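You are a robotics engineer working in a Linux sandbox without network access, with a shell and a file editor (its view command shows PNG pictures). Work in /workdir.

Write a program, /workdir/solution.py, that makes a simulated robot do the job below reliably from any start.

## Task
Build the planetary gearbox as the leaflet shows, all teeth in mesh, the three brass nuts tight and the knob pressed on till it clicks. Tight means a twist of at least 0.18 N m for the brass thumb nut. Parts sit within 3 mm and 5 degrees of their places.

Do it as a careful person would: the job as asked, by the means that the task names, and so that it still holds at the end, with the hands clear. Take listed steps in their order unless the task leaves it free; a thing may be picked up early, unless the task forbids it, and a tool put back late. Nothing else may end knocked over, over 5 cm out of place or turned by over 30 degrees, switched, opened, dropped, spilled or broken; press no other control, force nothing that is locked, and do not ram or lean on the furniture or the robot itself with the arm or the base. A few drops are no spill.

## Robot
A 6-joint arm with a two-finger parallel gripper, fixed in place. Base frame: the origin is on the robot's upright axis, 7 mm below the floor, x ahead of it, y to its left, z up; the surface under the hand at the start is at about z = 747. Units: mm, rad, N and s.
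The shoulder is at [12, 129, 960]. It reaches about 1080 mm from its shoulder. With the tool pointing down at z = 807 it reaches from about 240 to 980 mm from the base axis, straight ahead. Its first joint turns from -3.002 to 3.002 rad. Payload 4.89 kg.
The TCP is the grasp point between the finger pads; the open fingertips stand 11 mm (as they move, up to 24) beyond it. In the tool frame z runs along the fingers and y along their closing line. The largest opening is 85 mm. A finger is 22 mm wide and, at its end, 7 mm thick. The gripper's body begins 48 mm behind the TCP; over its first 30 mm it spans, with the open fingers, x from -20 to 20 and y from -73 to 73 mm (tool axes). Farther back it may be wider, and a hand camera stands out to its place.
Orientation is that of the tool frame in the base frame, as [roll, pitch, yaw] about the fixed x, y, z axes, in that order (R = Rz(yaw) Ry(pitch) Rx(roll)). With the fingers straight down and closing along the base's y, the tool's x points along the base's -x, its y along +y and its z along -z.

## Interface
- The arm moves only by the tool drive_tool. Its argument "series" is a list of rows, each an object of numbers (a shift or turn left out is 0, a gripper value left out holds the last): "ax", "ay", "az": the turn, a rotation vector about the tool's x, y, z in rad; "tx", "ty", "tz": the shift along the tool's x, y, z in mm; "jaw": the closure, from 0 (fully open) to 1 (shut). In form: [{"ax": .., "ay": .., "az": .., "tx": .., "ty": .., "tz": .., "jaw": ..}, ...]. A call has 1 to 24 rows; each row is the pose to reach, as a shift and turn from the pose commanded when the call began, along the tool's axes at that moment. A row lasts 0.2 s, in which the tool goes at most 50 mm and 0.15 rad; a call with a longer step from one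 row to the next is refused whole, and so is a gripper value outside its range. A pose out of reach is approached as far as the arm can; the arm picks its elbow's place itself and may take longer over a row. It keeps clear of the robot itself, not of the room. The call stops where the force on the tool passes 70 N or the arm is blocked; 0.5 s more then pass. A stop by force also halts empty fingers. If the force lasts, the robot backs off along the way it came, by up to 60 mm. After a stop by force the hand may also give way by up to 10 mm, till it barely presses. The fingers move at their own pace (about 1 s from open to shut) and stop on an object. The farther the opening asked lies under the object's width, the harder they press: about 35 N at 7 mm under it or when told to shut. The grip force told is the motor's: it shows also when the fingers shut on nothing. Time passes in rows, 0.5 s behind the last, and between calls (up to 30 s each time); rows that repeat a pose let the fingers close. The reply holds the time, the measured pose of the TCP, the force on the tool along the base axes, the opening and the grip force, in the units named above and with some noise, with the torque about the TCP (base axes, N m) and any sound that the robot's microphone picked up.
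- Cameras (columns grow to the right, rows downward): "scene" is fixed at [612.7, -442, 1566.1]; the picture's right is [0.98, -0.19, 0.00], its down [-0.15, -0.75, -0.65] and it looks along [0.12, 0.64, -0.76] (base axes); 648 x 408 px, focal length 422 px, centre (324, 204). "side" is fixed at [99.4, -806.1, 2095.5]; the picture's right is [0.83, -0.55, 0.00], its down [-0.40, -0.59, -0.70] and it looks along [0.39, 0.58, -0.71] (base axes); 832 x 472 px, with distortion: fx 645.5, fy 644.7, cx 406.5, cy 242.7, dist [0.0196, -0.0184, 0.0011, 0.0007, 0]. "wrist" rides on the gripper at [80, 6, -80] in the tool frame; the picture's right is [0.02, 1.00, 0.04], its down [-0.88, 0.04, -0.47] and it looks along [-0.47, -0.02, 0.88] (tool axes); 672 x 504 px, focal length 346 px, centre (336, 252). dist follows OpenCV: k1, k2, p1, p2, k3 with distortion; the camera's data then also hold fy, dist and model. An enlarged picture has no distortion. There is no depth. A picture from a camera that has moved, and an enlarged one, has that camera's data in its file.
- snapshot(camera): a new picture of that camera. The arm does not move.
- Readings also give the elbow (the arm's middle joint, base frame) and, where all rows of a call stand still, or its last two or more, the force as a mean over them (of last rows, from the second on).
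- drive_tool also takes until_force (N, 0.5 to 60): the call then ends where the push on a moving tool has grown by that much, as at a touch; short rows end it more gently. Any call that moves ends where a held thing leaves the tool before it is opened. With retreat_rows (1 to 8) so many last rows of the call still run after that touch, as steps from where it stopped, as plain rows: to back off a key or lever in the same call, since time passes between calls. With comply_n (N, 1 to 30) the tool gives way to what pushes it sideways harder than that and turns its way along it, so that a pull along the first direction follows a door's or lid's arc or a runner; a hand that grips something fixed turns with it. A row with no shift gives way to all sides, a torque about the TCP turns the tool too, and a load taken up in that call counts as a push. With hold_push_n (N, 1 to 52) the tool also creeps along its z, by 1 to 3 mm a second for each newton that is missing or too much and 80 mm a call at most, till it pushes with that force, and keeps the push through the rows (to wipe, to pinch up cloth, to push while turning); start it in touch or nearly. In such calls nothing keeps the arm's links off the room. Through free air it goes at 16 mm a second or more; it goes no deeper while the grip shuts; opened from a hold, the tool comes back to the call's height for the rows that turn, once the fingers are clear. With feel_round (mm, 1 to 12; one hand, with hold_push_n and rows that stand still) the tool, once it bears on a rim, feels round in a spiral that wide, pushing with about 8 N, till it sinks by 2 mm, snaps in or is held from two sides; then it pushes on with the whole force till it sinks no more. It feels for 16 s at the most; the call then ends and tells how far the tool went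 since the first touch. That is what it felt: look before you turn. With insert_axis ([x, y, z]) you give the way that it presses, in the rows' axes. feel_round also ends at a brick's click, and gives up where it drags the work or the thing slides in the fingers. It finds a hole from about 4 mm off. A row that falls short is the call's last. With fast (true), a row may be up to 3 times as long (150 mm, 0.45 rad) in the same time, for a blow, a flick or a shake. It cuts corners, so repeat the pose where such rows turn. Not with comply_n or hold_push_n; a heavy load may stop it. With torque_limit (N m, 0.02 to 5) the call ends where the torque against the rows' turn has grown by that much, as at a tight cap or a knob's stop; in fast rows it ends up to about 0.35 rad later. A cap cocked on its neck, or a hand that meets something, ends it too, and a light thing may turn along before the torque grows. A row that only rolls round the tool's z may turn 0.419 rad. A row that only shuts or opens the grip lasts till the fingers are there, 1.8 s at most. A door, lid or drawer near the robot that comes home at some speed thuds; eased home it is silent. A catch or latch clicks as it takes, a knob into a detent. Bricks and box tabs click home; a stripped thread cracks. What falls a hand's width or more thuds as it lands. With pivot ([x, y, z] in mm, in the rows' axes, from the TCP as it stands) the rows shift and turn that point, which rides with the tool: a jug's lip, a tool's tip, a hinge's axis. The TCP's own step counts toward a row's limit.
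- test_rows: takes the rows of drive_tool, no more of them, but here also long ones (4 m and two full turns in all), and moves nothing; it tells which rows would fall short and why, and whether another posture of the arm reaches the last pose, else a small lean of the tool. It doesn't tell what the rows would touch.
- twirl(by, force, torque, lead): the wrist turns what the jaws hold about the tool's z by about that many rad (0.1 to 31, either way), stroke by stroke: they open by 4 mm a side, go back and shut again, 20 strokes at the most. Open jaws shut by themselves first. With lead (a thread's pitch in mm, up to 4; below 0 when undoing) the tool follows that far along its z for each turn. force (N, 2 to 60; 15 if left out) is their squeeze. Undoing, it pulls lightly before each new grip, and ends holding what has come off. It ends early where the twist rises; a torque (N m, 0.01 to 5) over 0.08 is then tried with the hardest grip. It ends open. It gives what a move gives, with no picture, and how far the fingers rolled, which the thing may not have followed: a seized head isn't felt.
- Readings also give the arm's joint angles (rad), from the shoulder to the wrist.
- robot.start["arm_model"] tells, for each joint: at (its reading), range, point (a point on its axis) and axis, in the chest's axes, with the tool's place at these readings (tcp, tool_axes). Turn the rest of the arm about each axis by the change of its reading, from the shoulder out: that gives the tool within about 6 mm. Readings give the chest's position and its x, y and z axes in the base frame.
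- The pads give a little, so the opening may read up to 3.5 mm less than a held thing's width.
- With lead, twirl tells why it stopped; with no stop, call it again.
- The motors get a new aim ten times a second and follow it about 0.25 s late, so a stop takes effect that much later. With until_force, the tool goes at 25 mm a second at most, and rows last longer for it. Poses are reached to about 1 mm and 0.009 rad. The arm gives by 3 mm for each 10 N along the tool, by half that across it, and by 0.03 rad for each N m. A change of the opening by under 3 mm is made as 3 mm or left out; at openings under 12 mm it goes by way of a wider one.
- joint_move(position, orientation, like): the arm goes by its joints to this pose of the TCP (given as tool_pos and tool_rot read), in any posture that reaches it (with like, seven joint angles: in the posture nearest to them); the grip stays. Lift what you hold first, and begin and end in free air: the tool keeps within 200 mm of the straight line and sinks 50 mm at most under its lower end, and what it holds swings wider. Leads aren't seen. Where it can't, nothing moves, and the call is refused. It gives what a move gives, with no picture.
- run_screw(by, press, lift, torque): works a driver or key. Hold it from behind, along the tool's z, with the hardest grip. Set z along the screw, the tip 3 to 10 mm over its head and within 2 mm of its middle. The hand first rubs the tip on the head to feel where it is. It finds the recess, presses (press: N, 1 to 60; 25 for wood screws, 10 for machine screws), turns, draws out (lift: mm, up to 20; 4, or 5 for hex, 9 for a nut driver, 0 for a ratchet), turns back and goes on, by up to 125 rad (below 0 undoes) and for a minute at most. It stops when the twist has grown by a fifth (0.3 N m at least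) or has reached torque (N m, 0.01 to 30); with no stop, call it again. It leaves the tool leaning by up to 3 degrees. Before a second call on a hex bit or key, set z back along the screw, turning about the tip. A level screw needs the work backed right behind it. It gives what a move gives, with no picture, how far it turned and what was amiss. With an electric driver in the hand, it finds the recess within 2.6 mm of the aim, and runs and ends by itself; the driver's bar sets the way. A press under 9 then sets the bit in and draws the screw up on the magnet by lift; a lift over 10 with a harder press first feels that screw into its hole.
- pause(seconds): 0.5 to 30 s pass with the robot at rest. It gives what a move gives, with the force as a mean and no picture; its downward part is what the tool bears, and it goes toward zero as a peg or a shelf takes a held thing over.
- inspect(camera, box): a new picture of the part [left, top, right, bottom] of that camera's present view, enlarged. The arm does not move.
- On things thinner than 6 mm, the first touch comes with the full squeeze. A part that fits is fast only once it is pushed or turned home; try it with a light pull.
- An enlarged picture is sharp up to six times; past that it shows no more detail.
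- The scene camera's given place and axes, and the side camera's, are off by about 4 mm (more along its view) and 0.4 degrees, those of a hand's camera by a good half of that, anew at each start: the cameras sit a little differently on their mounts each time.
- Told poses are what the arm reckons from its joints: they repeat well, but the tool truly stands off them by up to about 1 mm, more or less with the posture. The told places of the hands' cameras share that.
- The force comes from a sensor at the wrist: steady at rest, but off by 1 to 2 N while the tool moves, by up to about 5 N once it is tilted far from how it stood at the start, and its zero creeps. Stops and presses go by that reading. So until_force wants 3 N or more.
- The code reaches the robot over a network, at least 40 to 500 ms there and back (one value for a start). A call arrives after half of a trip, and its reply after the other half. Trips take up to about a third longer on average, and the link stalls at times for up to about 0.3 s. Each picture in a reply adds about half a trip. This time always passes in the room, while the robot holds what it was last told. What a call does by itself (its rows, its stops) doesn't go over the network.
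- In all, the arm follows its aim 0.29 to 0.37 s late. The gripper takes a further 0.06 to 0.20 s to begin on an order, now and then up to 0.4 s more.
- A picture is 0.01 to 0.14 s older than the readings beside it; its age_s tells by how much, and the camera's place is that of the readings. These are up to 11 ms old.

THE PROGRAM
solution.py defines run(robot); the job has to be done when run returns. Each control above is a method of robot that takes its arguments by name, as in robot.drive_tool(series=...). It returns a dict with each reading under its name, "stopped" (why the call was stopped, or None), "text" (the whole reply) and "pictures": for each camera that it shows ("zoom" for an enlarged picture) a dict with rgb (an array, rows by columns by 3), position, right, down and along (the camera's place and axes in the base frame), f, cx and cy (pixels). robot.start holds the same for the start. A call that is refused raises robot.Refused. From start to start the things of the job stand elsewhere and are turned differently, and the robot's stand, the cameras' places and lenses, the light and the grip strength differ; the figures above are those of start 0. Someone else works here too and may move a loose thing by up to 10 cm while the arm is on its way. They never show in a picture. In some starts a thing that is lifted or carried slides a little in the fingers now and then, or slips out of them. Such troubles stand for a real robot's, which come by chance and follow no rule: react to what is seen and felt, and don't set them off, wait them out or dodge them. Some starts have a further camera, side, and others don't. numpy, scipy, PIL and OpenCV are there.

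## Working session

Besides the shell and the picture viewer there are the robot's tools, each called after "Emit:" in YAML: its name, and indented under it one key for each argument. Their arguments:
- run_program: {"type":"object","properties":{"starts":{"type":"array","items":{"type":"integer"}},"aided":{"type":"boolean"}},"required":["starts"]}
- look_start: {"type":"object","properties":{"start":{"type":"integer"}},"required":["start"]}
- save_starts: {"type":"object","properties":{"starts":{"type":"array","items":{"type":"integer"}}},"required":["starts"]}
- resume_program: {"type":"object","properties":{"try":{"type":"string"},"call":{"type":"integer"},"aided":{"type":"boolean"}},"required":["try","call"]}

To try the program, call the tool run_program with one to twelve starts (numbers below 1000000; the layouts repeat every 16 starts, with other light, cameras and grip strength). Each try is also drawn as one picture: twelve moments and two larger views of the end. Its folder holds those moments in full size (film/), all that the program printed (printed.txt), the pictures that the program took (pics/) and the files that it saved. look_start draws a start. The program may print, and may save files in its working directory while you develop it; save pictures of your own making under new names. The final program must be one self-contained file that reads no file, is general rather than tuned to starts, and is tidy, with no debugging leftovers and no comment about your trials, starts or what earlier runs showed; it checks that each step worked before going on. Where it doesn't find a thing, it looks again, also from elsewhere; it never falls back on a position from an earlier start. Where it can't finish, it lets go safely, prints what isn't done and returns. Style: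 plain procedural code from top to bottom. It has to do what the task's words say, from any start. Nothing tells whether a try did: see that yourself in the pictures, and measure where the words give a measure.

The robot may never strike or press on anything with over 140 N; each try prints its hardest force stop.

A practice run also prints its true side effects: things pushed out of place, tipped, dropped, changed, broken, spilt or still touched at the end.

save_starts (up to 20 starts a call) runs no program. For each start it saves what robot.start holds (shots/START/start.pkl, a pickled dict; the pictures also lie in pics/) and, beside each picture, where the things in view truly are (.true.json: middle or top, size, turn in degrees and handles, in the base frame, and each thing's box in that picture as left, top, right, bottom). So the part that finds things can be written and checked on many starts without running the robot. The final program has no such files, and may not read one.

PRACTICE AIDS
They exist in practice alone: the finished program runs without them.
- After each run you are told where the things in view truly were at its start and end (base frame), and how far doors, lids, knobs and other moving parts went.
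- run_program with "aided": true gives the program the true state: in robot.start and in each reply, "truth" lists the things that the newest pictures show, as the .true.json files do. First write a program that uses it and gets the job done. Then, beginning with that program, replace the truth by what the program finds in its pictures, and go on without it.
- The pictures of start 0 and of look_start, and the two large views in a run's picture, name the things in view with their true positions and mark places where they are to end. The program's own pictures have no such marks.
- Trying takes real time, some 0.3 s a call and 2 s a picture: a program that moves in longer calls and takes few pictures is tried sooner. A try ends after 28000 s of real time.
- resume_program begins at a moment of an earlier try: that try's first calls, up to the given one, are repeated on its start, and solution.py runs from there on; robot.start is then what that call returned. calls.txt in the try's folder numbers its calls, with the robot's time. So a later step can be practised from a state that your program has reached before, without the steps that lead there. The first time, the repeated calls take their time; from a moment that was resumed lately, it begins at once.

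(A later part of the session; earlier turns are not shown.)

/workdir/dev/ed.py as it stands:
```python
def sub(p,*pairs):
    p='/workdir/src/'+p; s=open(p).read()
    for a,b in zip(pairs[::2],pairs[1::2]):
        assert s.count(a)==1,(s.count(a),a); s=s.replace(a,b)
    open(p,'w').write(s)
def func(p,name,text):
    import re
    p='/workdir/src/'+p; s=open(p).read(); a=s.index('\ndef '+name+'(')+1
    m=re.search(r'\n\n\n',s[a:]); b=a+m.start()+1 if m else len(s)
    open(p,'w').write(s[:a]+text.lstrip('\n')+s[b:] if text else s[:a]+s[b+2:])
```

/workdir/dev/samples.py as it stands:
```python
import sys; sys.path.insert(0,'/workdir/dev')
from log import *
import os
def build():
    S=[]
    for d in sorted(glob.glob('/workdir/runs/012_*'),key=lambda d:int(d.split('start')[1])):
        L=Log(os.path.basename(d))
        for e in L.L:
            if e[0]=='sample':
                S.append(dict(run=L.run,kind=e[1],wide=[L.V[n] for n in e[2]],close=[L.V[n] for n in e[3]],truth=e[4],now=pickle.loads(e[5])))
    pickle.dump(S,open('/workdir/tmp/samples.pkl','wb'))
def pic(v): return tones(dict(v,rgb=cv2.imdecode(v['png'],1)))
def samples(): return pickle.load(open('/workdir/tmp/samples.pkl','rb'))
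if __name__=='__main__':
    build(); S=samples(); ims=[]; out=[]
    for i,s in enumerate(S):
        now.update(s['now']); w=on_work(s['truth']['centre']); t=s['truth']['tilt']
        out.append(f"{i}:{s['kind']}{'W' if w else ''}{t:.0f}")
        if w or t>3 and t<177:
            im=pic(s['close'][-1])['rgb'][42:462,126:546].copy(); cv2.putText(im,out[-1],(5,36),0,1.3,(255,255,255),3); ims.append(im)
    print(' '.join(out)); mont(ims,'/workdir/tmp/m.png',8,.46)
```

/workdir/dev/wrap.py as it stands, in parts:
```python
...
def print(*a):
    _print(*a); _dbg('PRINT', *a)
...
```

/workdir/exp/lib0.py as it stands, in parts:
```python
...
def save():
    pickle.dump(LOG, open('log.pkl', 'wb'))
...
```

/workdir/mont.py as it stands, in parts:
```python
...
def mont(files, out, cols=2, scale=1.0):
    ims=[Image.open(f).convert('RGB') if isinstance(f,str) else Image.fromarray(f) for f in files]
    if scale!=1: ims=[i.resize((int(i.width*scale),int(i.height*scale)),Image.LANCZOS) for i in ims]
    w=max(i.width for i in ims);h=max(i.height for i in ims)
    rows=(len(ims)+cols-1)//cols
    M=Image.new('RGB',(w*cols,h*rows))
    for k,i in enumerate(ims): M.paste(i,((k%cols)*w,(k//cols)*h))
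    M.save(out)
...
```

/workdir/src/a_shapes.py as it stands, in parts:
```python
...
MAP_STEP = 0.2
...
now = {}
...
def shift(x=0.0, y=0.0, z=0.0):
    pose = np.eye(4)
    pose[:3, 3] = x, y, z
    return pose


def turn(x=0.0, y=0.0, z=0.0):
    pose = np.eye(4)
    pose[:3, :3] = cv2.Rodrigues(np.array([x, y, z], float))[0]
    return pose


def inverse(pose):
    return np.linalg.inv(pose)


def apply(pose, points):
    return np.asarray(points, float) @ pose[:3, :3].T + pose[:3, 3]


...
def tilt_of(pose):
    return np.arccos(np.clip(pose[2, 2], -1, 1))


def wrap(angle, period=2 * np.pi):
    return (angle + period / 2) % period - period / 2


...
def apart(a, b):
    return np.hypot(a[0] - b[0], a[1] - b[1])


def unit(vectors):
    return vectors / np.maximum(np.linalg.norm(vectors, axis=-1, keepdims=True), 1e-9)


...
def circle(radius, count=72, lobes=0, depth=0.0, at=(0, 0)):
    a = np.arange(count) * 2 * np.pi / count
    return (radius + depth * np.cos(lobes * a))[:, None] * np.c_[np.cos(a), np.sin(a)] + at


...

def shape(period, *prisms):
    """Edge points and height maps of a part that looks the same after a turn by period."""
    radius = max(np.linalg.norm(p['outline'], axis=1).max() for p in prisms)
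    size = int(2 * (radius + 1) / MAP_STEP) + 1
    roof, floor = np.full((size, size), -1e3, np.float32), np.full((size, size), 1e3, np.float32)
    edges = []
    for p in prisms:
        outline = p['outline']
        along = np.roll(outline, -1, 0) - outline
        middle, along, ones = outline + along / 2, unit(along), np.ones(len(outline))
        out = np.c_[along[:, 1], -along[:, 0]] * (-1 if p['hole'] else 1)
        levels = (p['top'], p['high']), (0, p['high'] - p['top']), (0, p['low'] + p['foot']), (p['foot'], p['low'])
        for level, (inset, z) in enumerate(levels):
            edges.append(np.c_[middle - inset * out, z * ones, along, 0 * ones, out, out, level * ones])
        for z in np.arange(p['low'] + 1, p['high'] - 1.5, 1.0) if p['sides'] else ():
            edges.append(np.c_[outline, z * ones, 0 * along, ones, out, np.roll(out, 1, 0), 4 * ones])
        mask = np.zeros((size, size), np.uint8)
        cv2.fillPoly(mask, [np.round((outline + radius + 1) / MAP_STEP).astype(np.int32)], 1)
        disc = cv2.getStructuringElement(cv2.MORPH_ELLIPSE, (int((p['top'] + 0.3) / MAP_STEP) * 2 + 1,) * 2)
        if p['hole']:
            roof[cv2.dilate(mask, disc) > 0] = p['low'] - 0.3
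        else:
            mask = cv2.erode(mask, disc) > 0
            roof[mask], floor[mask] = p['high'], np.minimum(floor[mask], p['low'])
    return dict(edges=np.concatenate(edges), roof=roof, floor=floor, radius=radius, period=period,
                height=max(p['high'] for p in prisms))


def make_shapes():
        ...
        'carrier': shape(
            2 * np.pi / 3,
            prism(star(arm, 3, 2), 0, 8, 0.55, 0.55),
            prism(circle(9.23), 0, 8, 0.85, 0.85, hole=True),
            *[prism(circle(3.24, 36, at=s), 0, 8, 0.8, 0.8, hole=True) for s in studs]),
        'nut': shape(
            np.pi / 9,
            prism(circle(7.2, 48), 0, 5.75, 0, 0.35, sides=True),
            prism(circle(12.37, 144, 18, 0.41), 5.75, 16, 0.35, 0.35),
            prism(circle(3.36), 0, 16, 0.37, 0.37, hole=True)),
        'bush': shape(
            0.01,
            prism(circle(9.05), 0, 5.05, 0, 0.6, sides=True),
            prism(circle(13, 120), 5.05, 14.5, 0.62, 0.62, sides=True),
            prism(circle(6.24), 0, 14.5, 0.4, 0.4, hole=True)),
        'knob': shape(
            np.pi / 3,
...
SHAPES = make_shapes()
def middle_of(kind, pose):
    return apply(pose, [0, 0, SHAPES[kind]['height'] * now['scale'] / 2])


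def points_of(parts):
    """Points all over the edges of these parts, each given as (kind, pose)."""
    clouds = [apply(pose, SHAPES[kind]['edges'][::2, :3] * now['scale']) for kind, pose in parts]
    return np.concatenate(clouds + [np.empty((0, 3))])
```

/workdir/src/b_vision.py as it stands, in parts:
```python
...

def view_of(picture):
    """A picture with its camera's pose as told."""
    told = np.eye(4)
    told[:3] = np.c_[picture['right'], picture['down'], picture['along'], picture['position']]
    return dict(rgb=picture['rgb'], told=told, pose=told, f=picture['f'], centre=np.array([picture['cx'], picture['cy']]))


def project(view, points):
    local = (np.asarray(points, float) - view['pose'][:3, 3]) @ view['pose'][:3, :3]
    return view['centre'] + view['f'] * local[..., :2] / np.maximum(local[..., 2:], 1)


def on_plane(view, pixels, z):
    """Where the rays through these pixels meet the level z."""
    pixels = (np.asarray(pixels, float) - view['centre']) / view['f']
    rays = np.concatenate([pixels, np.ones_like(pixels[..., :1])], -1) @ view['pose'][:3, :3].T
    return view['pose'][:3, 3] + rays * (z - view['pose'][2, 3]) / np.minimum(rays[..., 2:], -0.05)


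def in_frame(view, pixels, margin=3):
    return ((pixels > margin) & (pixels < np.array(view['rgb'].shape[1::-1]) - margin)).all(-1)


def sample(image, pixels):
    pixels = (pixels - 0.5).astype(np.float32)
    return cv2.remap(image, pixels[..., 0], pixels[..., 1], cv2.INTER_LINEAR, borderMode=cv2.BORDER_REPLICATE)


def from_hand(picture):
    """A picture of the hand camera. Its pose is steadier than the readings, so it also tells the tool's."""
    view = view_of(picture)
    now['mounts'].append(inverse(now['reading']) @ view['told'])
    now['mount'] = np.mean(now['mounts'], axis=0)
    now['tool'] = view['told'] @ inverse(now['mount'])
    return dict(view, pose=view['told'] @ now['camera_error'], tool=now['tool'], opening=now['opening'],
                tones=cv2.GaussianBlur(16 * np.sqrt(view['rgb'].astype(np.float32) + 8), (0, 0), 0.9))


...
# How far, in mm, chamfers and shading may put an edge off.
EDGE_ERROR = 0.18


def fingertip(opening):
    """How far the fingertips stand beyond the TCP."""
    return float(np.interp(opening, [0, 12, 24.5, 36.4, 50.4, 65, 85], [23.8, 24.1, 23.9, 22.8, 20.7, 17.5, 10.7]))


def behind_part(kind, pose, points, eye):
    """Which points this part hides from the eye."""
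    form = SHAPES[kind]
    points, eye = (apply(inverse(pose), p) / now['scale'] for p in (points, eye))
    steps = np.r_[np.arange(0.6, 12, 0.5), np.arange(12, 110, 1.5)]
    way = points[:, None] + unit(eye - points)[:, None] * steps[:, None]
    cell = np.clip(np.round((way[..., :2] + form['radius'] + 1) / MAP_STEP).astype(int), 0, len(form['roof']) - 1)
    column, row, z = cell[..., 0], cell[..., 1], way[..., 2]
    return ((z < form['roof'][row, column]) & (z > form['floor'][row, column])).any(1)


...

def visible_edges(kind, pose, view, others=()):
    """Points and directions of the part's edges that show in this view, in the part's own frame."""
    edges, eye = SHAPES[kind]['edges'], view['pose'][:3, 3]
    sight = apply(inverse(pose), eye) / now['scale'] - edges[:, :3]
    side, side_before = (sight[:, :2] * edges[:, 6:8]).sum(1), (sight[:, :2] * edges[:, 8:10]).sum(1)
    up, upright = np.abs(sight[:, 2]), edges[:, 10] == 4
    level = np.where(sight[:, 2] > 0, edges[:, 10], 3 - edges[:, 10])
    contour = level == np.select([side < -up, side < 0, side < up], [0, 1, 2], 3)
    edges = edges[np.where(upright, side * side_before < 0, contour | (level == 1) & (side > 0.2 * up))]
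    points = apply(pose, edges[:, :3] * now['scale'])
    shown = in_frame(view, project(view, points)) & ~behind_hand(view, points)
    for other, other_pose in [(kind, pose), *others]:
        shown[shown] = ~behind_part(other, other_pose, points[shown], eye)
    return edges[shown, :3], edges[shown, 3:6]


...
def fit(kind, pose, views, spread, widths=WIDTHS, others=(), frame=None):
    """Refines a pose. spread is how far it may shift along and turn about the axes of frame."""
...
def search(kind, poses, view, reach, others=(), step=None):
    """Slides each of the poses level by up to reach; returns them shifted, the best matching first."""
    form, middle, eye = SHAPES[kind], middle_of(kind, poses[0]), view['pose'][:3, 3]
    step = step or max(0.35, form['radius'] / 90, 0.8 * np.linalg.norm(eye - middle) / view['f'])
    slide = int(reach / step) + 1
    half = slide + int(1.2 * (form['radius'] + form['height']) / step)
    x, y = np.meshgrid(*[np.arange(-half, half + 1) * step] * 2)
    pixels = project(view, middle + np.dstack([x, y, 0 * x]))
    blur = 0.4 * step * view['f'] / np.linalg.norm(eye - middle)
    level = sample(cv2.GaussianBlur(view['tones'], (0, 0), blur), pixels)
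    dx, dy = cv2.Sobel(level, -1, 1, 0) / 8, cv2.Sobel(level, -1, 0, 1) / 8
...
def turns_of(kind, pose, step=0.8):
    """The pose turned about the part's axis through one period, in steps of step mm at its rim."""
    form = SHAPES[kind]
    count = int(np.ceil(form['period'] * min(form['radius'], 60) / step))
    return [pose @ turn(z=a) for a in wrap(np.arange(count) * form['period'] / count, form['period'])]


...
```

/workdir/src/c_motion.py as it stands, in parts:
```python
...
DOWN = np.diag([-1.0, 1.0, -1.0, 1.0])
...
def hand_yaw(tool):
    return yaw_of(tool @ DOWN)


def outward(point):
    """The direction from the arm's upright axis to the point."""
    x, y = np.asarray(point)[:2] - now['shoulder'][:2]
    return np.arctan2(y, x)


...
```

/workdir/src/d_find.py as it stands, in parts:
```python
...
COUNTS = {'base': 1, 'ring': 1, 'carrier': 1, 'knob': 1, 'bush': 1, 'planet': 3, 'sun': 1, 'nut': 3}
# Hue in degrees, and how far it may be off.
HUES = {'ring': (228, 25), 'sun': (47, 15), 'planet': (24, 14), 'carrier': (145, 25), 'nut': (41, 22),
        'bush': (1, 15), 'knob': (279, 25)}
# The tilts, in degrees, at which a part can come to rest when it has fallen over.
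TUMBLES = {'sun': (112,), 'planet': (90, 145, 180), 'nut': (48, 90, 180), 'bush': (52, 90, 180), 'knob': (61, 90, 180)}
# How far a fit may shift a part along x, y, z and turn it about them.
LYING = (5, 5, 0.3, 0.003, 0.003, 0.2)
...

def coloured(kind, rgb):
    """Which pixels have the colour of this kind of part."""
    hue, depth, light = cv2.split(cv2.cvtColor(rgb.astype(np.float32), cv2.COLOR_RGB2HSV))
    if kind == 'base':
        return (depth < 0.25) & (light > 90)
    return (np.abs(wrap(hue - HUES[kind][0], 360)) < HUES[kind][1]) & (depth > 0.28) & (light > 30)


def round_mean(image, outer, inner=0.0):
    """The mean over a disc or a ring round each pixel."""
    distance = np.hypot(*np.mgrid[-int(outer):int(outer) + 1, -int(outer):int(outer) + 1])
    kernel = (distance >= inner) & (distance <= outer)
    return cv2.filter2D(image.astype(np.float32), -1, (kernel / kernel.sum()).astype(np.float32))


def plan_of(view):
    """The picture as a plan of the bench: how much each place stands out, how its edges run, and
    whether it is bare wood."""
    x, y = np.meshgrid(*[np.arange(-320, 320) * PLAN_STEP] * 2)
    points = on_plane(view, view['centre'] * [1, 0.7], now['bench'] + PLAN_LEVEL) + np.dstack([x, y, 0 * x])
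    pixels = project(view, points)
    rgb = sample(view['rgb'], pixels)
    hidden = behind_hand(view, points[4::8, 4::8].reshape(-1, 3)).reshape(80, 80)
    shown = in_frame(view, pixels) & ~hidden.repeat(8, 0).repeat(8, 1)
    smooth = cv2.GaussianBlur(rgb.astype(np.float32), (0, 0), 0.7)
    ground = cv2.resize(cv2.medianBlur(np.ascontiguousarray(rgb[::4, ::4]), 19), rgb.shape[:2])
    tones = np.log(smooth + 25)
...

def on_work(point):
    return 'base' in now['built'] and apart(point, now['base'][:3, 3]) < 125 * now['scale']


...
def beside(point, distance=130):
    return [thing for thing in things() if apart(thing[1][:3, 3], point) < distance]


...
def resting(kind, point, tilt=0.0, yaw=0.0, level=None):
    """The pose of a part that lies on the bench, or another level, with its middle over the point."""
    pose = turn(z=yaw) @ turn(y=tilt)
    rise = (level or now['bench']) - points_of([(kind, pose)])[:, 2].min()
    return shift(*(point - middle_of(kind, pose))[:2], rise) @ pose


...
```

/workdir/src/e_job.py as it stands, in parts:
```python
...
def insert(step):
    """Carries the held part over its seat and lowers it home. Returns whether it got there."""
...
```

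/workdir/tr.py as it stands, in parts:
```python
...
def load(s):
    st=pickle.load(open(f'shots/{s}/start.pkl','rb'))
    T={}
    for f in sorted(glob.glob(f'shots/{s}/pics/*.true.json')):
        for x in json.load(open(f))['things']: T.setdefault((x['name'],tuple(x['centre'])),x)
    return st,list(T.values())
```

View /workdir/tmp/m.png

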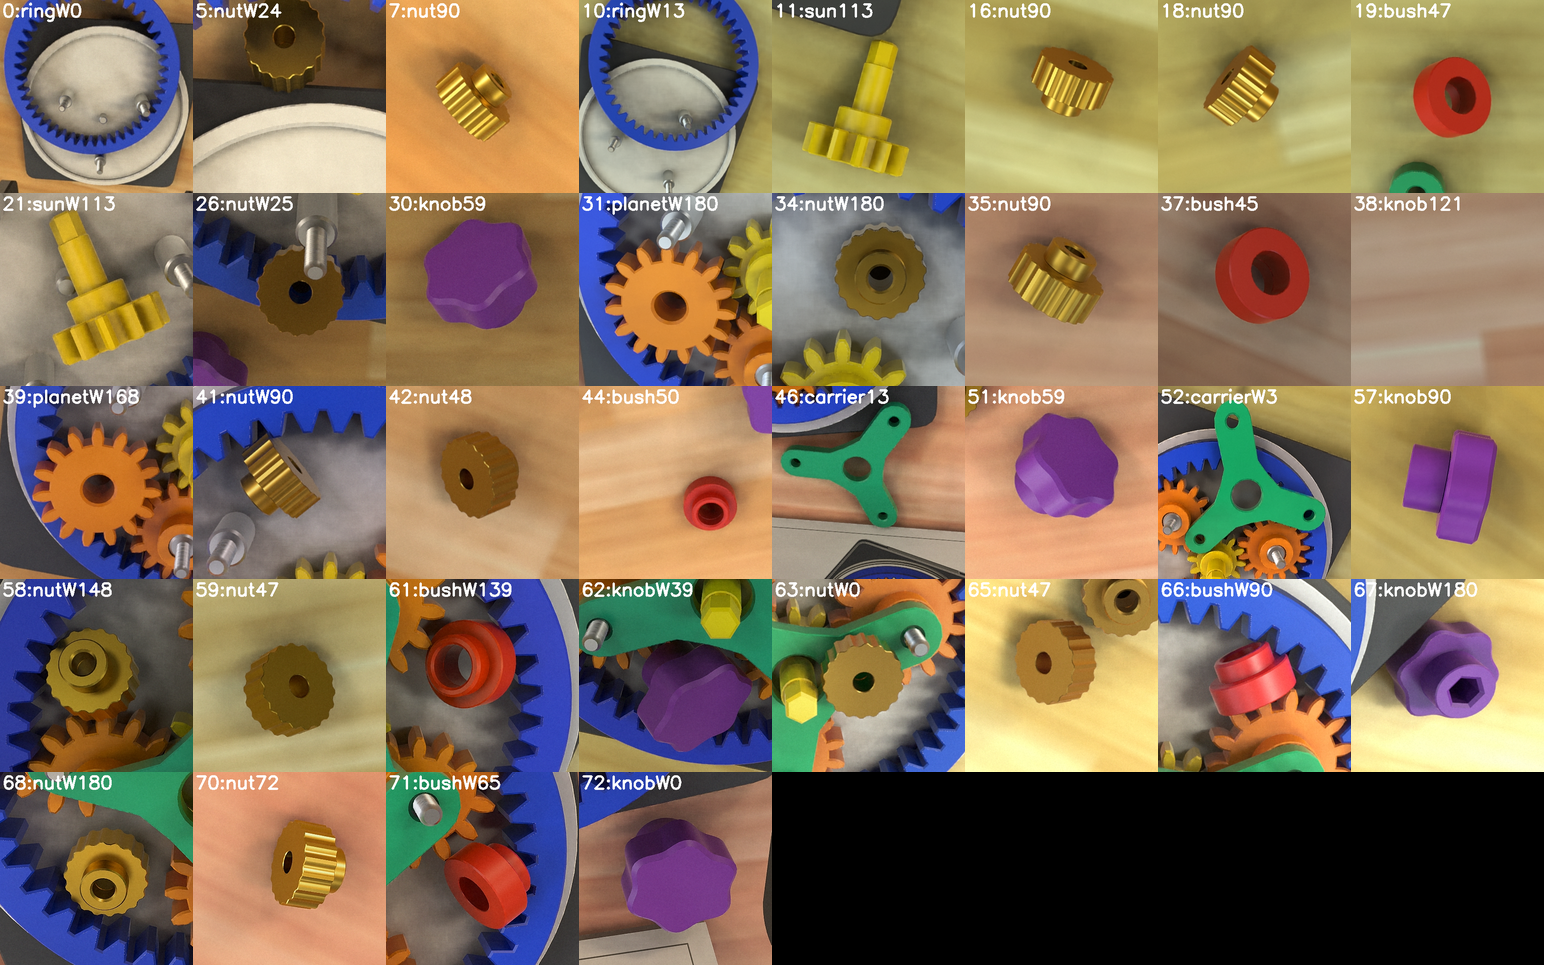

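```bash
cd /workdir && python3 - <<'EOF'
import sys; sys.path.insert(0,'dev')
from ed import *
sub('b_vision.py',
'''def visible_edges(kind, pose, view, others=()):''','''def visible_edges(kind, pose, view, others=(), most=2000):''',
'''    points = apply(pose, edges[:, :3] * now['scale'])
    shown =''','''    edges = edges[::1 + len(edges) // most]
    points = apply(pose, edges[:, :3] * now['scale'])
    shown =''')
func('b_vision.py','search','''
def edge_directions(view, places, step):
    """How the picture's edges run at a grid of places, as cosine and sine of twice their angle."""
    pixels = project(view, places)
    blur = 0.4 * step * view['f'] / np.linalg.norm(view['pose'][:3, 3] - places.mean((0, 1)))
    tones = sample(cv2.GaussianBlur(view['tones'], (0, 0), blur), pixels)
    dx, dy = cv2.Sobel(tones, -1, 1, 0) / 8, cv2.Sobel(tones, -1, 0, 1) / 8
    weight = in_frame(view, pixels) / ((dx * dx + dy * dy).sum(2) + 12)
    return cv2.GaussianBlur(np.dstack([m.sum(2) * weight for m in (dy * dy - dx * dx, -2 * dx * dy)]), (0, 0), 0.8)


def search(kind, poses, views, reach, others=(), step=0.35, depth=0.0):
    """Slides each of the poses level by up to reach, and up or down by depth. Returns them
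    shifted, the best matching first."""
    form, middle = SHAPES[kind], middle_of(kind, poses[0])
    step = max(step, form['radius'] / 90, 0.8 * np.linalg.norm(views[0]['pose'][:3, 3] - middle) / views[0]['f'])
    slide, size = int((reach + depth / 2) / step) + 1, int(1.2 * (form['radius'] + form['height']) / step)
    x, y = np.meshgrid(*[np.arange(-slide - size, slide + size + 1) * step] * 2)
    places = np.dstack([x, y, 0 * x])
    directions = [edge_directions(view, middle + places, step) for view in views]
    moves = np.concatenate([places[np.hypot(x, y) < reach + step] + [0, 0, z] for z in np.arange(-depth, depth + step, 2 * step)])

    def level(view, points):
        return (on_plane(view, project(view, points), middle[2]) - middle)[:, :2] / step

    def cells(spots, half):
        return tuple(np.clip(np.round(spots).astype(int) + half, 0, 2 * half).T[::-1])

    slides, results = [cells(level(view, middle + moves), slide) for view in views], []
    for pose in poses:
        score, count = np.zeros(len(moves)), 0
        for view, seen, slid in zip(views, directions, slides):
            points, along = visible_edges(kind, pose, view, others, 250 if depth else 500)
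            spots, ahead = (level(view, apply(pose, p * now['scale'])) for p in (points, points + 0.1 * along))
            angles = 2 * np.arctan2(*(ahead - spots).T[::-1])
            stencil = np.zeros((2 * size + 1, 2 * size + 1, 3), np.float32)
            np.add.at(stencil, cells(spots, size), np.c_[np.cos(angles), np.sin(angles), np.ones(len(angles))])
            stencil /= np.maximum(stencil[..., 2:], 1)
            score += cv2.matchTemplate(seen, stencil[..., :2].copy(), cv2.TM_CCORR)[slid]
            count += stencil[..., 2].sum() + 40
        results.append((score.max() / count, shift(*moves[score.argmax()]) @ pose))
    return [pose for _, pose in sorted(results, key=lambda r: -r[0])]
''')
func('b_vision.py','locate','''
def locate(kind, pose, views, reach, spread, others=(), step=0.8):
    """Finds a part of unknown turn near the pose."""
    guesses = search(kind, turns_of(kind, pose, step), views, reach, others)
    if reach > 5:
        guesses = search(kind, turns_of(kind, guesses[0], step), views, 4, others)
    fits = [fit(kind, guess, views, spread, others=others) for guess in guesses[:3 if kind == 'sun' else 1]]
    return max(fits, key=lambda f: f[1])


def locate_tumbled(kind, point, views, others):
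    """Finds a part that lies near the point in any attitude. Returns the likeliest fits."""
    form, poses, apart_by = SHAPES[kind], [], np.radians(12)
    step = max(form['radius'], form['height'] / 2) / 14
    for tilt in np.arange(0, 1.1 if kind in ('ring', 'carrier') else 3.2, apart_by):
        for yaw in np.linspace(0, 2 * np.pi, int(2 * np.pi * abs(np.sin(tilt)) / apart_by) + 1, endpoint=False):
            pose = turn(z=yaw) @ turn(y=tilt)
            poses += turns_of(kind, shift(*point - middle_of(kind, pose)) @ pose, 1.7 * step)
    fits = []
    for guess in search(kind, poses, views, 12 + 3 * step, step=step, depth=14)[:8]:
        guess = fit(kind, guess, views, LOOSE, step * np.array([3, 2.5, 2, 1.5, 1, 1]), others)[0]
        fits.append(locate(kind, guess, views, 1, LOOSE, others))
    return fits
''')
sub('b_vision.py','''EDGE_ERROR = 0.18
''','''EDGE_ERROR = 0.18
# How far a fit may shift a part along x, y, z and turn it about them.
LYING = (5, 5, 0.3, 0.003, 0.003, 0.2)
LOOSE = (5, 5, 5, 0.2, 0.2, 0.2)
SEATED = (0.7, 0.7, 2, 0.01, 0.01, 0.2)
''')
sub('a_shapes.py',"5.75, 16, 0.35, 0.35),","5.75, 16, 0.35, 0.35),")
EOF
cat > tmp/idt.py <<'EOF'
import sys,time; sys.path.insert(0,'dev')
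from samples import *
from multiprocessing import Pool
cv2.setNumThreads(1)
S=samples()
def one(i):
    s=S[i]; now.update(s['now']); rng=np.random.default_rng(i); c=np.array(s['truth']['centre']); t0=time.time()
    views=[pic(v) for v in s['close']]; p=c+rng.uniform(-8,8,3)
    fits=locate_tumbled(s['kind'],p,views,beside(p))
    k=int(np.argmax([f[1] for f in fits])); pose,m=fits[k]
    pts=points_of([(s['kind'],pose)]); e=min(np.linalg.norm(middle_of(s['kind'],pose)-c),np.linalg.norm((pts.min(0)+pts.max(0))/2-c)); dt=np.degrees(tilt_of(pose))-s['truth']['tilt']
    ok=(e<4 or s['kind']=='carrier' and e<12) and abs(dt)<4
    return f"{i}{s['kind'][:2]}{s['truth']['tilt']:.0f}:{m:.2f}"+(f"/k{k}" if m-fits[0][1]>.1 else '')+('' if ok else f" BAD(e{e:.0f},dt{dt:.0f})"),time.time()-t0,pose,m
idx=[int(a) for a in sys.argv[1:]] or range(len(S))
R=Pool(2).map(one,idx,1)
print('  '.join(r[0] for r in R)); print('time',np.percentile([r[1] for r in R],[50,100]))
if not sys.argv[1:]: pickle.dump([r[2:] for r in R],open('tmp/sample_poses.pkl','wb'))
EOF
export OMP_NUM_THREADS=1 OPENBLAS_NUM_THREADS=1; time python3 tmp/idt.py
```

```text
Still running in the background as job /tmp/bash_jobs.1000/88318b4cfb89 (pid 4346).
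```

```bash
cat /tmp/bash_jobs.1000/88318b4cfb89/stdout /tmp/bash_jobs.1000/88318b4cfb89/stderr
```

```text
0ri0:0.85/k4  1su0:0.14 BAD(e23,dt120)  2pl0:0.78  3pl180:0.74/k6  4pl0:0.27 BAD(e25,dt111)  5nu24:0.56 BAD(e22,dt66)  6nu0:0.91  7nu90:0.80/k4  8bu180:0.90  9kn180:0.73  10ri13:0.89  11su113:0.72  12pl0:0.77  13pl0:0.92/k3  14pl0:0.15 BAD(e23,dt84)  15ca0:0.90  16nu90:0.18 BAD(e15,dt2)  17nu0:0.89  18nu90:0.35 BAD(e4,dt54)  19bu47:0.88  20kn180:0.44/k6 BAD(e16,dt-122)  21su113:0.38/k5 BAD(e16,dt-6)  22pl0:0.89  23pl0:0.91  24pl0:0.92  25ca0:0.91  26nu25:0.88/k1  27nu0:0.83  28nu180:0.80  29bu180:0.82  30kn59:0.87  31pl180:0.82  32pl0:0.84  33ca0:0.95  34nu180:0.81  35nu90:0.79/k1  36nu0:0.83  37bu45:0.75  38kn121:0.04 BAD(e27,dt-39)  39pl168:0.76  40ca0:0.93  41nu90:0.40/k3 BAD(e5,dt-1)  42nu48:0.84  43nu0:0.92  44bu50:0.22 BAD(e18,dt13)  45kn0:0.16 BAD(e24,dt159)  46ca13:0.96  47nu180:0.80/k2  48nu0:0.89  49nu180:0.81/k7  50bu180:0.83  51kn59:0.72  52ca3:0.95  53nu0:0.92  54nu0:0.82  55nu0:0.90  56bu0:0.82  57kn90:0.63  58nu148:0.85  59nu47:0.85  60nu0:0.87  61bu139:0.83  62kn39:0.80  63nu0:0.81  64nu180:0.79  65nu47:0.70  66bu90:0.54  67kn180:0.81  68nu180:0.77  69nu180:0.75  70nu72:0.73  71bu65:0.89  72kn0:0.55
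time [10.66 57.72]

real	10m7.426s
user	19m34.886s
sys	0m1.817s
```

```bash
cd /workdir && cat > tmp/sh.py <<'EOF'
import sys; sys.path.insert(0,'dev')
from samples import *
S=samples(); R=pickle.load(open('tmp/sample_poses.pkl','rb')); ims=[]
for i in map(int,sys.argv[1:]):
    s=S[i]; now.update(s['now'])
    for v in s['close']:
        v=pic(v); im=v['rgb'].copy()
        for u,w in project(v,apply(R[i][0],visible_edges(s['kind'],R[i][0],v,beside(R[i][0][:3,3]))[0]*now['scale'])): cv2.circle(im,(int(u),int(w)),1,(0,255,255),-1)
        cv2.putText(im,str(i),(5,36),0,1.3,(255,255,255),3); ims.append(im)
mont(ims,'tmp/m.png',6,.39)
EOF
python3 tmp/sh.py 1 4 16 18 20 21 41 45 66 72
```

```text
(no output)
```

View /workdir/tmp/m.png

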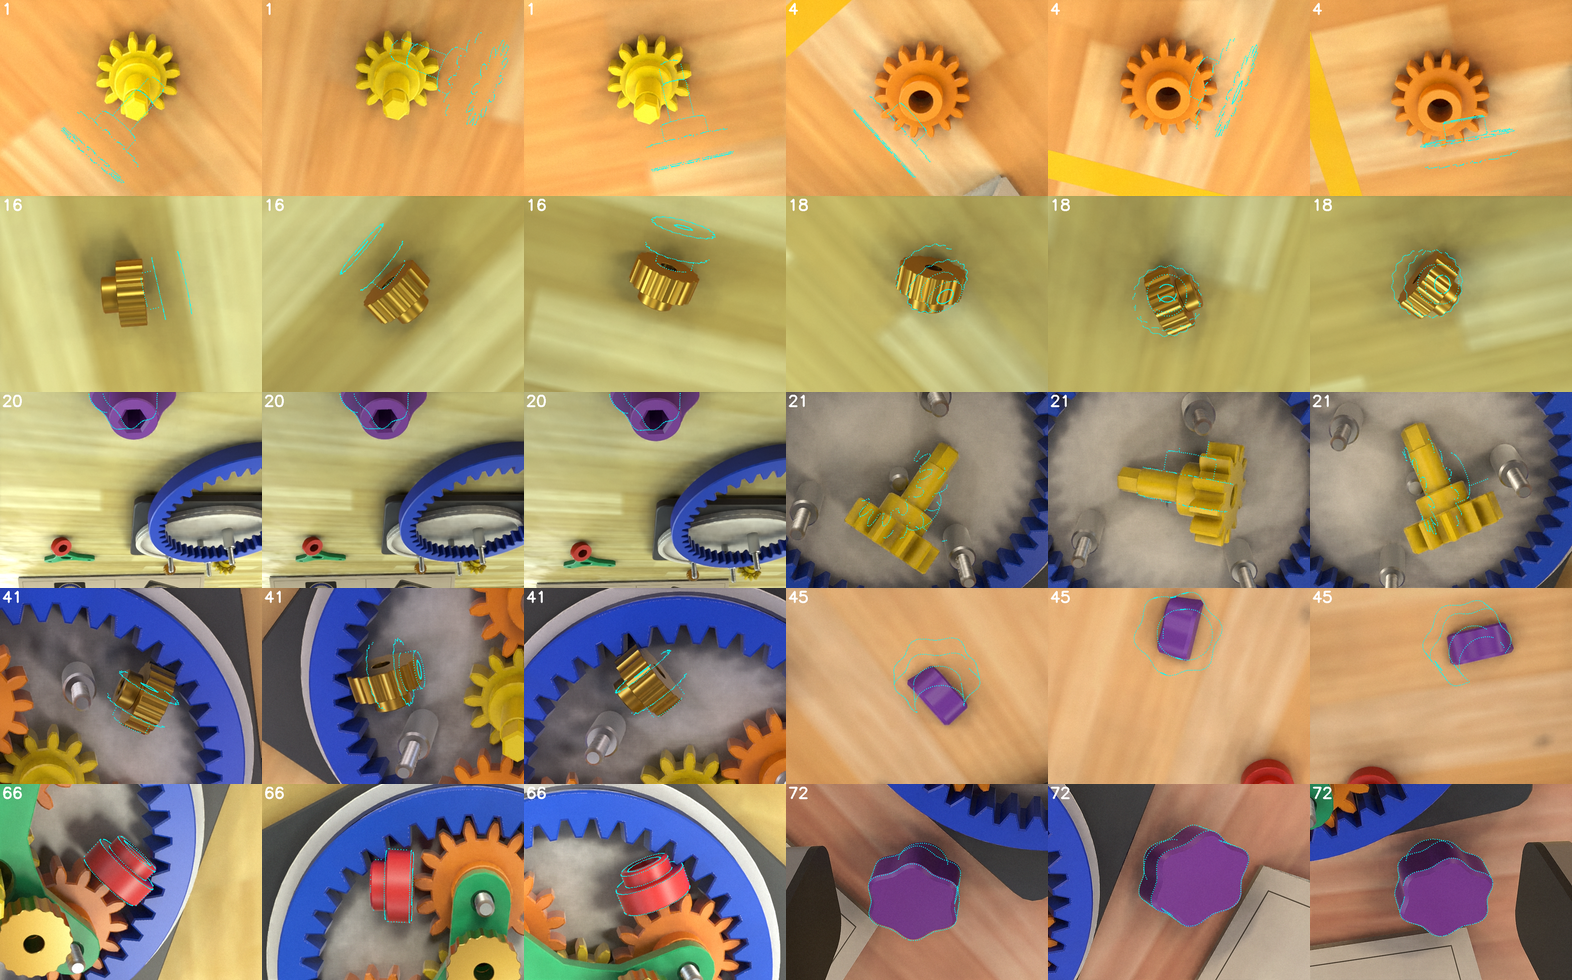

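```bash
cd /workdir && grep '^#' runs/012_start3/trace.txt | tail -8 | cut -c1-420 | sed 's/ M\[[^]]*\]//'; grep -h '^#' runs/01[12]*/trace.txt | grep -E 'short|reach|blocked' | sed 's/.* g[0-9.]* //' | sed 's/[0-9.]\+/N/g' | sort | uniq -c | cut -c1-330
```

```text
#249 t468.7 drive go<pick<_g [479.5, 39.3, 794.6] F[-0.3, 0.4, -0.2] op35.7 g43.9  
#251 t473.5 drive travel<run<run [496.9, 52.1, 856.2] F[0.2, 0.1, 0.8] op35.7 g43.8  out of reach, approached as far as the arm can: row 12 (row 12: the arm would meet the robot's body; short by 2.0 mm and 0.087 rad)
#252 t475.3 drive set_fingers<run<run [496.9, 52.1, 856.1] F[0.3, 0.0, 1.1] op60.4 g0.0  mean force: [0.23, 0.14, 1.11]
#253 t476.4 drive go<run<run [497.0, 52.0, 858.0] F[0.6, 0.6, 0.7] op60.4 g0.1  out of reach, approached as far as the arm can: row 1 (row 1: the arm would meet the robot's body; short by 12.0 mm and 0.0 rad)
#254 t478.2 drive travel<hover<run [497.0, 52.0, 858.0] F[0.6, 0.5, 0.6] op85.1 g0.0  out of reach, approached as far as the arm can: row 1 (row 1: the arm would meet the robot's body; short by 36.0 mm and 0.0 rad)
#256 t479.5 drive travel<hover<run [497.0, 52.0, 858.0] F[0.8, 0.6, 0.6] op85.1 g0.0  out of reach, approached as far as the arm can: row 1 (row 1: the arm would meet the robot's body; short by 31.0 mm and 0.0 rad)
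#258 t480.9 drive travel<hover<run [497.0, 52.0, 858.0] F[0.9, 0.5, 0.6] op85.1 g0.1  out of reach, approached as far as the arm can: row 1 (row 1: the arm would meet the robot's body; short by 31.0 mm and 0.0 rad)
#260 t482.2 drive travel<hover<run [497.0, 52.0, 858.0] F[0.8, 0.6, 0.5] op85.1 g0.0  out of reach, approached as far as the arm can: row 1 (row 1: the arm would meet the robot's body; short by 31.0 mm and 0.0 rad)
      6  out of reach, approached as far as the arm can: row N (row N: the arm would meet the robot's body; short by N mm and N rad)
```

```bash
cd /workdir; grep -l test_rows -r --include=*.py . | head; python3 - <<'EOF'
import sys; sys.path.insert(0,'dev')
from samples import *
S=samples(); s=S[20]; now.update(s['now']); t=s['close'][0]['tool']
print(now['arm'],now['shoulder']); print(np.degrees([tilt_of(t@DOWN),hand_yaw(t),outward(t[:3,3])]), apply(t,[0,0,-now['arm']['hand']]), t[:3,2])
EOF
python3 -c "
from PIL import Image
im=Image.open('/workdir/runs/012_start3/film.png'); print(im.size)"; ls runs/012_start3/film | tail -4
```

```text
./runs/006_start0/solution.py
./exp/e3.py
{'length': np.float64(817.0164433678277), 'aside': np.float64(134.03064), 'wrist': np.float64(99.95044000000003), 'hand': np.float64(242.0300976791735)} [ 60.2  -0.1 959.9]
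[52.51  2.36  6.82] [ 305.14   39.14 1005.53] [ 0.79  0.05 -0.61]
(1280, 1000)
08_274s.png
09_323s.png
10_399s.png
11_483s.png
```

```bash
cd /workdir && grep -n -A3 test_rows exp/e3.py | cut -c1-240 | head; grep -i -m6 -E 'reach|rows' runs/006_start0/printed.txt | cut -c1-400; python3 -c "
from PIL import Image
im=Image.open('/workdir/runs/012_start3/film/11_483s.png'); print(im.size); im.thumbnail((700,700)); im.save('/workdir/tmp/m.png')"
```

```text
19:        r = robot.test_rows(series=[dict(zip(('tx', 'ty', 'tz', 'ax', 'ay', 'az'), map(float, np.r_[t, a])))]); print(r)
{'stopped': None, 'text': 'would fall short: row 1 (row 1: joint 3 at its end (1 is at the shoulder); short by 48.0 mm and 0.105 rad; no clear posture reaches the last pose from here; it does with the tool turned by [0.244, -0.454, 0.0] rad about the base axes)', 'would fall short': 'row 1 (row 1: joint 3 at its end (1 is at the shoulder); short by 48.0 mm and 0.105 rad; no clear posture reaches t
{'stopped': None, 'text': 'every row is in reach', 'every row is in reach': '', 'pictures': {}}
(640, 400)
```

View /workdir/tmp/m.png

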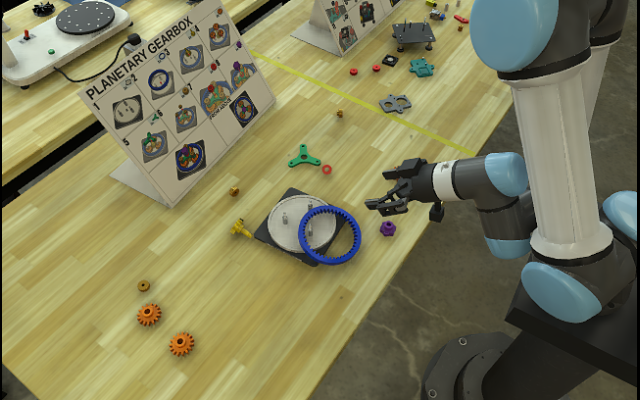

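```bash
cd /workdir
python3 - <<'EOF'
import sys; sys.path.insert(0,'dev')
from ed import *
sub('a_shapes.py',
'''    return dict(edges=np.concatenate(edges), roof=roof, floor=floor, radius=radius, period=period,
                height=max(p['high'] for p in prisms))
''','''    height = max(p['high'] for p in prisms)
    form = dict(edges=np.concatenate(edges), roof=roof, floor=floor, radius=radius, period=period, height=height)
    cloud = np.random.default_rng(0).uniform([-radius, -radius, 0], [radius, radius, height], (20000, 3))
    return dict(form, bulk=cloud[inside(form, cloud)][:1500])
''',
'''def shape(period, *prisms):
    """Edge points and height maps of''','''def inside(form, points):
    """Which points, given in a shape's own frame, lie inside it."""
    cell = np.clip(np.round((points[..., :2] + form['radius'] + 1) / MAP_STEP).astype(int), 0, len(form['roof']) - 1)
    column, row, z = cell[..., 0], cell[..., 1], points[..., 2]
    return (z < form['roof'][row, column]) & (z > form['floor'][row, column])


def shape(period, *prisms):
    """Edge points, inner points and height maps of''',
"5.75, 16, 0.35, 0.35),","5.75, 16, 0.35, 0.35, sides=True),")
func('b_vision.py','behind_part','''
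def behind_part(kind, pose, points, eye):
    """Which points this part hides from the eye."""
    points, eye = (apply(inverse(pose), p) / now['scale'] for p in (points, eye))
    steps = np.r_[np.arange(0.6, 12, 0.5), np.arange(12, 110, 1.5)]
    return inside(SHAPES[kind], points[:, None] + unit(eye - points)[:, None] * steps[:, None]).any(1)
''')
func('d_find.py','coloured','')
sub('d_find.py','''# Hue in degrees, and how far it may be off.
HUES = {'ring': (228, 25), 'sun': (47, 15), 'planet': (24, 14), 'carrier': (145, 25), 'nut': (41, 22),
        'bush': (1, 15), 'knob': (279, 25)}
''','')
sub('b_vision.py','''def view_of(picture):''','''# Hue in degrees, and how far it may be off.
HUES = {'ring': (228, 25), 'sun': (47, 15), 'planet': (24, 14), 'carrier': (145, 25), 'nut': (41, 22),
        'bush': (1, 15), 'knob': (279, 25)}


def view_of(picture):''',
'''def from_hand(picture):''','''def coloured(kind, rgb):
    """Which pixels have the colour of this kind of part."""
    hue, depth, light = cv2.split(cv2.cvtColor(rgb.astype(np.float32), cv2.COLOR_RGB2HSV))
    if kind == 'base':
        return (depth < 0.25) & (light > 90)
    return (np.abs(wrap(hue - HUES[kind][0], 360)) < HUES[kind][1]) & (depth > 0.28) & (light > 30)


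def covered(view, parts):
    """Which pixels lie within the outline of one of these parts."""
    mask = np.zeros(view['rgb'].shape[:2], np.uint8)
    for part in parts:
        cv2.fillConvexPoly(mask, cv2.convexHull(np.round(project(view, points_of([part]))).astype(np.int32)), 1)
    return mask > 0


def stray_pixels(kind, view):
    """1 where a loose part of this kind may show, 0 where its colour is a built part's, else -1."""
    rgb = cv2.GaussianBlur(view['rgb'].astype(np.float32), (0, 0), 1.2) + 1
    tint = unit(rgb)
    unlike_ground = np.linalg.norm(tint - np.median(tint, axis=(0, 1)), axis=2) > 0.1
    known = covered(view, [part for part in now['built'].values() if part[0] in ('sun', 'planet', 'nut')])
    return np.where(coloured(kind, rgb) & unlike_ground, ~known, -1).astype(np.float32)


def from_hand(picture):''',
'''def edge_directions(view, places, step):
    """How the picture's edges run at a grid of places, as cosine and sine of twice their angle."""''',
'''def features(kind, view, places, step):
    """At a grid of places: cosine and sine of twice the angle of the picture's edges, and the part's colour."""''',
'''    return cv2.GaussianBlur(np.dstack([m.sum(2) * weight for m in (dy * dy - dx * dx, -2 * dx * dy)]), (0, 0), 0.8)
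''','''    layers = [m.sum(2) * weight for m in (dy * dy - dx * dx, -2 * dx * dy)] + [sample(stray_pixels(kind, view), pixels)]
    return cv2.GaussianBlur(np.dstack(layers), (0, 0), 0.8)
''',
"((dx * dx + dy * dy).sum(2) + 12)","((dx * dx + dy * dy).sum(2) + np.float32(max(12, 30 * step)))",
'''    """Slides each of the poses level by up to reach, and up or down by depth. Returns them
    shifted, the best matching first."""''','''    """Slides each of the poses level by up to reach; returns them shifted, the best matching first.
    With a depth they also slide that far up and down, and colour counts besides edges."""''',
"directions = [edge_directions(view, middle + places, step) for view in views]","maps = [features(kind, view, middle + places, step) for view in views]",
'''        score, count = np.zeros(len(moves)), 0
        for view, seen, slid in zip(views, directions, slides):''','''        score = np.zeros(len(moves))
        for view, seen, slid in zip(views, maps, slides):''',
'''            stencil /= np.maximum(stencil[..., 2:], 1)
            score += cv2.matchTemplate(seen, stencil[..., :2].copy(), cv2.TM_CCORR)[slid]
            count += stencil[..., 2].sum() + 40
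        results.append((score.max() / count, ''','''            stencil /= np.maximum(stencil[..., 2:], 1) * (np.count_nonzero(stencil[..., 2]) + 40)
            stencil[..., 2] = 0
            if depth:
                stencil[..., 2][cells(level(view, apply(pose, form['bulk'] * now['scale'])), size)] = COLOUR_WEIGHT
            score += cv2.matchTemplate(seen, stencil, cv2.TM_CCORR)[slid]
        results.append((score.max(), ''',
'''EDGE_ERROR = 0.18
''','''EDGE_ERROR = 0.18
COLOUR_WEIGHT = 0.0008
''')
EOF
cat > tmp/mk.py <<'EOF'
import sys; sys.path.insert(0,'dev')
from samples import *
S=samples(); ims=[]
for i in (1,4,7,11,16,18,21,26,31,35,41,42,48,53,58,59,63,65,66,69):
    s=S[i]; now.update(s['now']); v=pic(s['close'][2]); m=stray_pixels(s['kind'],v)
    ims+=[v['rgb'][42:462,126:546].copy(),np.dstack([(m*127+127).astype(np.uint8)]*3)[42:462,126:546].copy()]
mont(ims,'tmp/m.png',10,.33)
EOF
python3 tmp/mk.py; export OMP_NUM_THREADS=1 OPENBLAS_NUM_THREADS=1; time python3 tmp/idt.py 1 3 4 7 16 18 21 26 41 49 57 63 65 66
```

```text
1su0:0.84  3pl180:0.75  4pl0:0.88  7nu90:0.76  16nu90:0.79  18nu90:0.78  21su113:0.80  26nu25:0.84  41nu90:0.70  49nu180:0.79/k3  57kn90:0.63  63nu0:0.75  65nu47:0.70  66bu90:0.54
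time [15.15 45.02]
real	2m20.838s
user	4m32.745s
sys	0m3.086s
```

View /workdir/tmp/m.png

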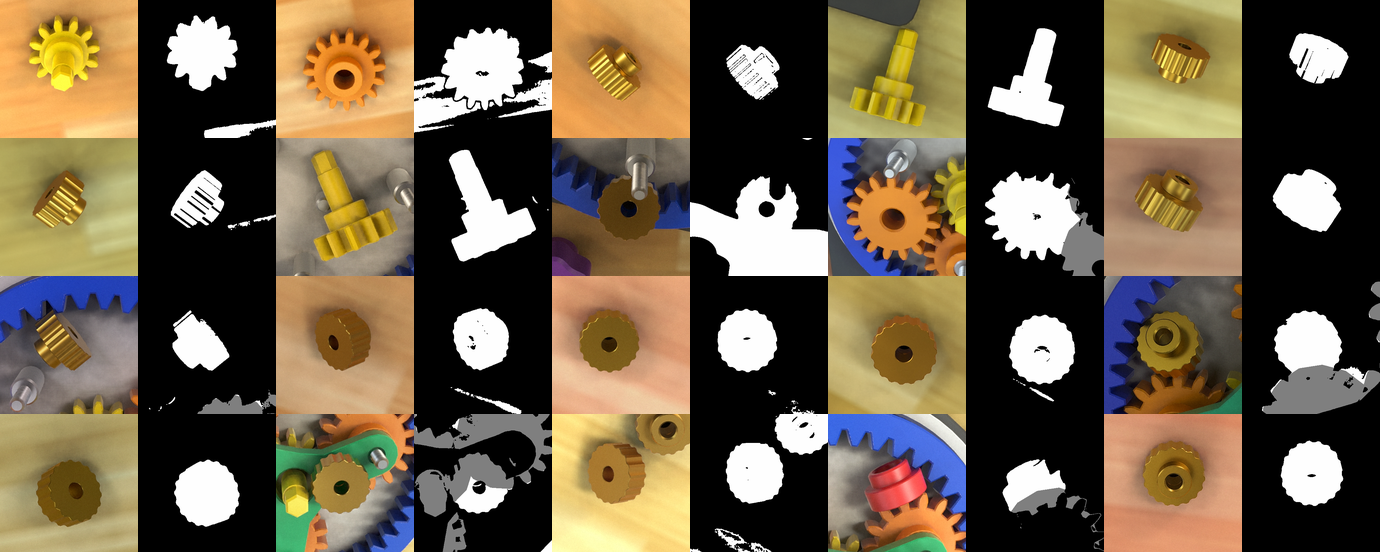

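```bash
cd /workdir && python3 - <<'EOF'
import sys; sys.path.insert(0,'dev')
from ed import *
func('b_vision.py','stray_pixels','''
def stray_pixels(kind, view):
    """1 where a loose part of this kind may show, 0 where that colour is a built part's, else -1."""
    rgb = cv2.GaussianBlur(view['rgb'].astype(np.float32), (0, 0), 1.2) + 1
    tint, stray = unit(rgb), np.ones(rgb.shape[:2], np.float32)
    for other in ('sun', 'planet', 'nut'):
        own = covered(view, [part for part in now['built'].values() if part[0] == other]) & coloured(other, rgb)
        if own.any() and other != kind:
            hue = cv2.cvtColor(rgb, cv2.COLOR_RGB2HSV)[..., 0]
            own &= np.abs(hue - np.median(hue[own])) < 9
        stray[own] = 0
    unlike_ground = np.linalg.norm(tint - np.median(tint, axis=(0, 1)), axis=2) > 0.1
    return np.where(coloured(kind, rgb) & unlike_ground, stray, np.float32(-1))
''')
sub('b_vision.py',"12 + 3 * step, step=step, depth=14)","12 + 3 * step, step=step, depth=12 + 3 * step)")
sub('d_find.py','''def on_work(point):''','''def spot_on_work(kind, views):
    """Where these views of the work agree on a patch of the part's colour, or None."""
    points, score = apply(now['base'], np.mgrid[-120:121:3, -120:121:3, 20:75:3].T).reshape(-1, 81, 3), 0
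    for view in views:
        stray = np.maximum(stray_pixels(kind, view), 0)
        if kind not in ('ring', 'carrier', 'knob'):
            stray *= cv2.erode(covered(view, [now['built']['base']]).astype(np.uint8), np.ones((9, 9)))
        blur = 0.8 * SHAPES[kind]['radius'] * view['f'] / np.linalg.norm((view['pose'] - now['base'])[:3, 3])
        score += sample(cv2.GaussianBlur(stray, (0, 0), blur, borderType=cv2.BORDER_CONSTANT), project(view, points))
    now['dbg'] = score.max() / len(views)
    return points.reshape(-1, 3)[score.argmax()] if score.max() > 0.0 * len(views) else None


def on_work(point):''')
EOF
cat > tmp/sw.py <<'EOF'
import sys; sys.path.insert(0,'dev')
from samples import *
S=samples()
for i,s in enumerate(S):
    if len(s['wide'])>1:
        now.update(s['now']); views=[pic(v) for v in s['wide'][1:]]; c=np.array(s['truth']['centre'])
        p=spot_on_work(s['kind'],views); sc=now['dbg']; o=[]
        for k in ('sun','planet','nut','bush'):
            spot_on_work(k,views); o.append(round(float(now['dbg']),2))
        print(i,s['kind'],p is not None and (p-c).round(),round(sc,2),'r',round(apart(c,now['base'][:3,3])),o)
EOF
python3 tmp/sw.py; export OMP_NUM_THREADS=1 OPENBLAS_NUM_THREADS=1; (python3 tmp/idt.py > tmp/idt.out 2>&1 &)
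```

```text
0 ring [-22.  -9.  -9.] 0.18 r 42 [0.0, 0.0, 0.0, 0.0]
5 nut [12.  1.  9.] 0.02 r 94 [0.01, 0.0, 0.02, 0.0]
10 ring [-16.  -2.  -4.] 0.19 r 71 [0.0, 0.0, 0.0, 0.0]
21 sun [10.  7.  3.] 0.53 r 9 [0.53, 0.0, 0.81, 0.0]
26 nut [-57.  22.  -2.] 0.83 r 62 [0.55, 0.13, 0.83, 0.0]
31 planet [-0. -0.  5.] 0.59 r 44 [0.17, 0.59, 0.89, 0.03]
34 nut [ 69. -38.  -4.] 0.88 r 41 [0.35, 0.6, 0.88, 0.04]
39 planet [-1.  0.  5.] 0.51 r 45 [0.0, 0.51, 0.8, 0.07]
41 nut [ 57. -28.   2.] 0.79 r 46 [0.19, 0.51, 0.79, 0.07]
52 carrier [ 7.  5. -6.] 0.31 r 61 [0.01, 0.01, 0.02, 0.04]
58 nut [ 1.  0. -4.] 0.68 r 51 [0.34, 0.03, 0.68, 0.02]
61 bush [-2.  3. -2.] 0.65 r 48 [0.34, 0.22, 0.68, 0.65]
62 knob [1. 3. 4.] 0.59 r 43 [0.34, 0.22, 0.67, 0.65]
63 nut [ 3.  3. -3.] 0.37 r 20 [0.18, 0.0, 0.37, 0.04]
66 bush [1. 1. 1.] 0.56 r 49 [0.17, 0.01, 0.35, 0.56]
67 knob [ -3. -12.  12.] 0.36 r 119 [0.16, 0.01, 0.34, 0.56]
68 nut [ 1. -1. -2.] 0.61 r 49 [0.3, 0.06, 0.61, 0.02]
71 bush [-0. -1.  3.] 0.62 r 54 [0.3, 0.06, 0.6, 0.62]
72 knob [-2. -2. 10.] 0.48 r 121 [0.29, 0.06, 0.6, 0.6]
```

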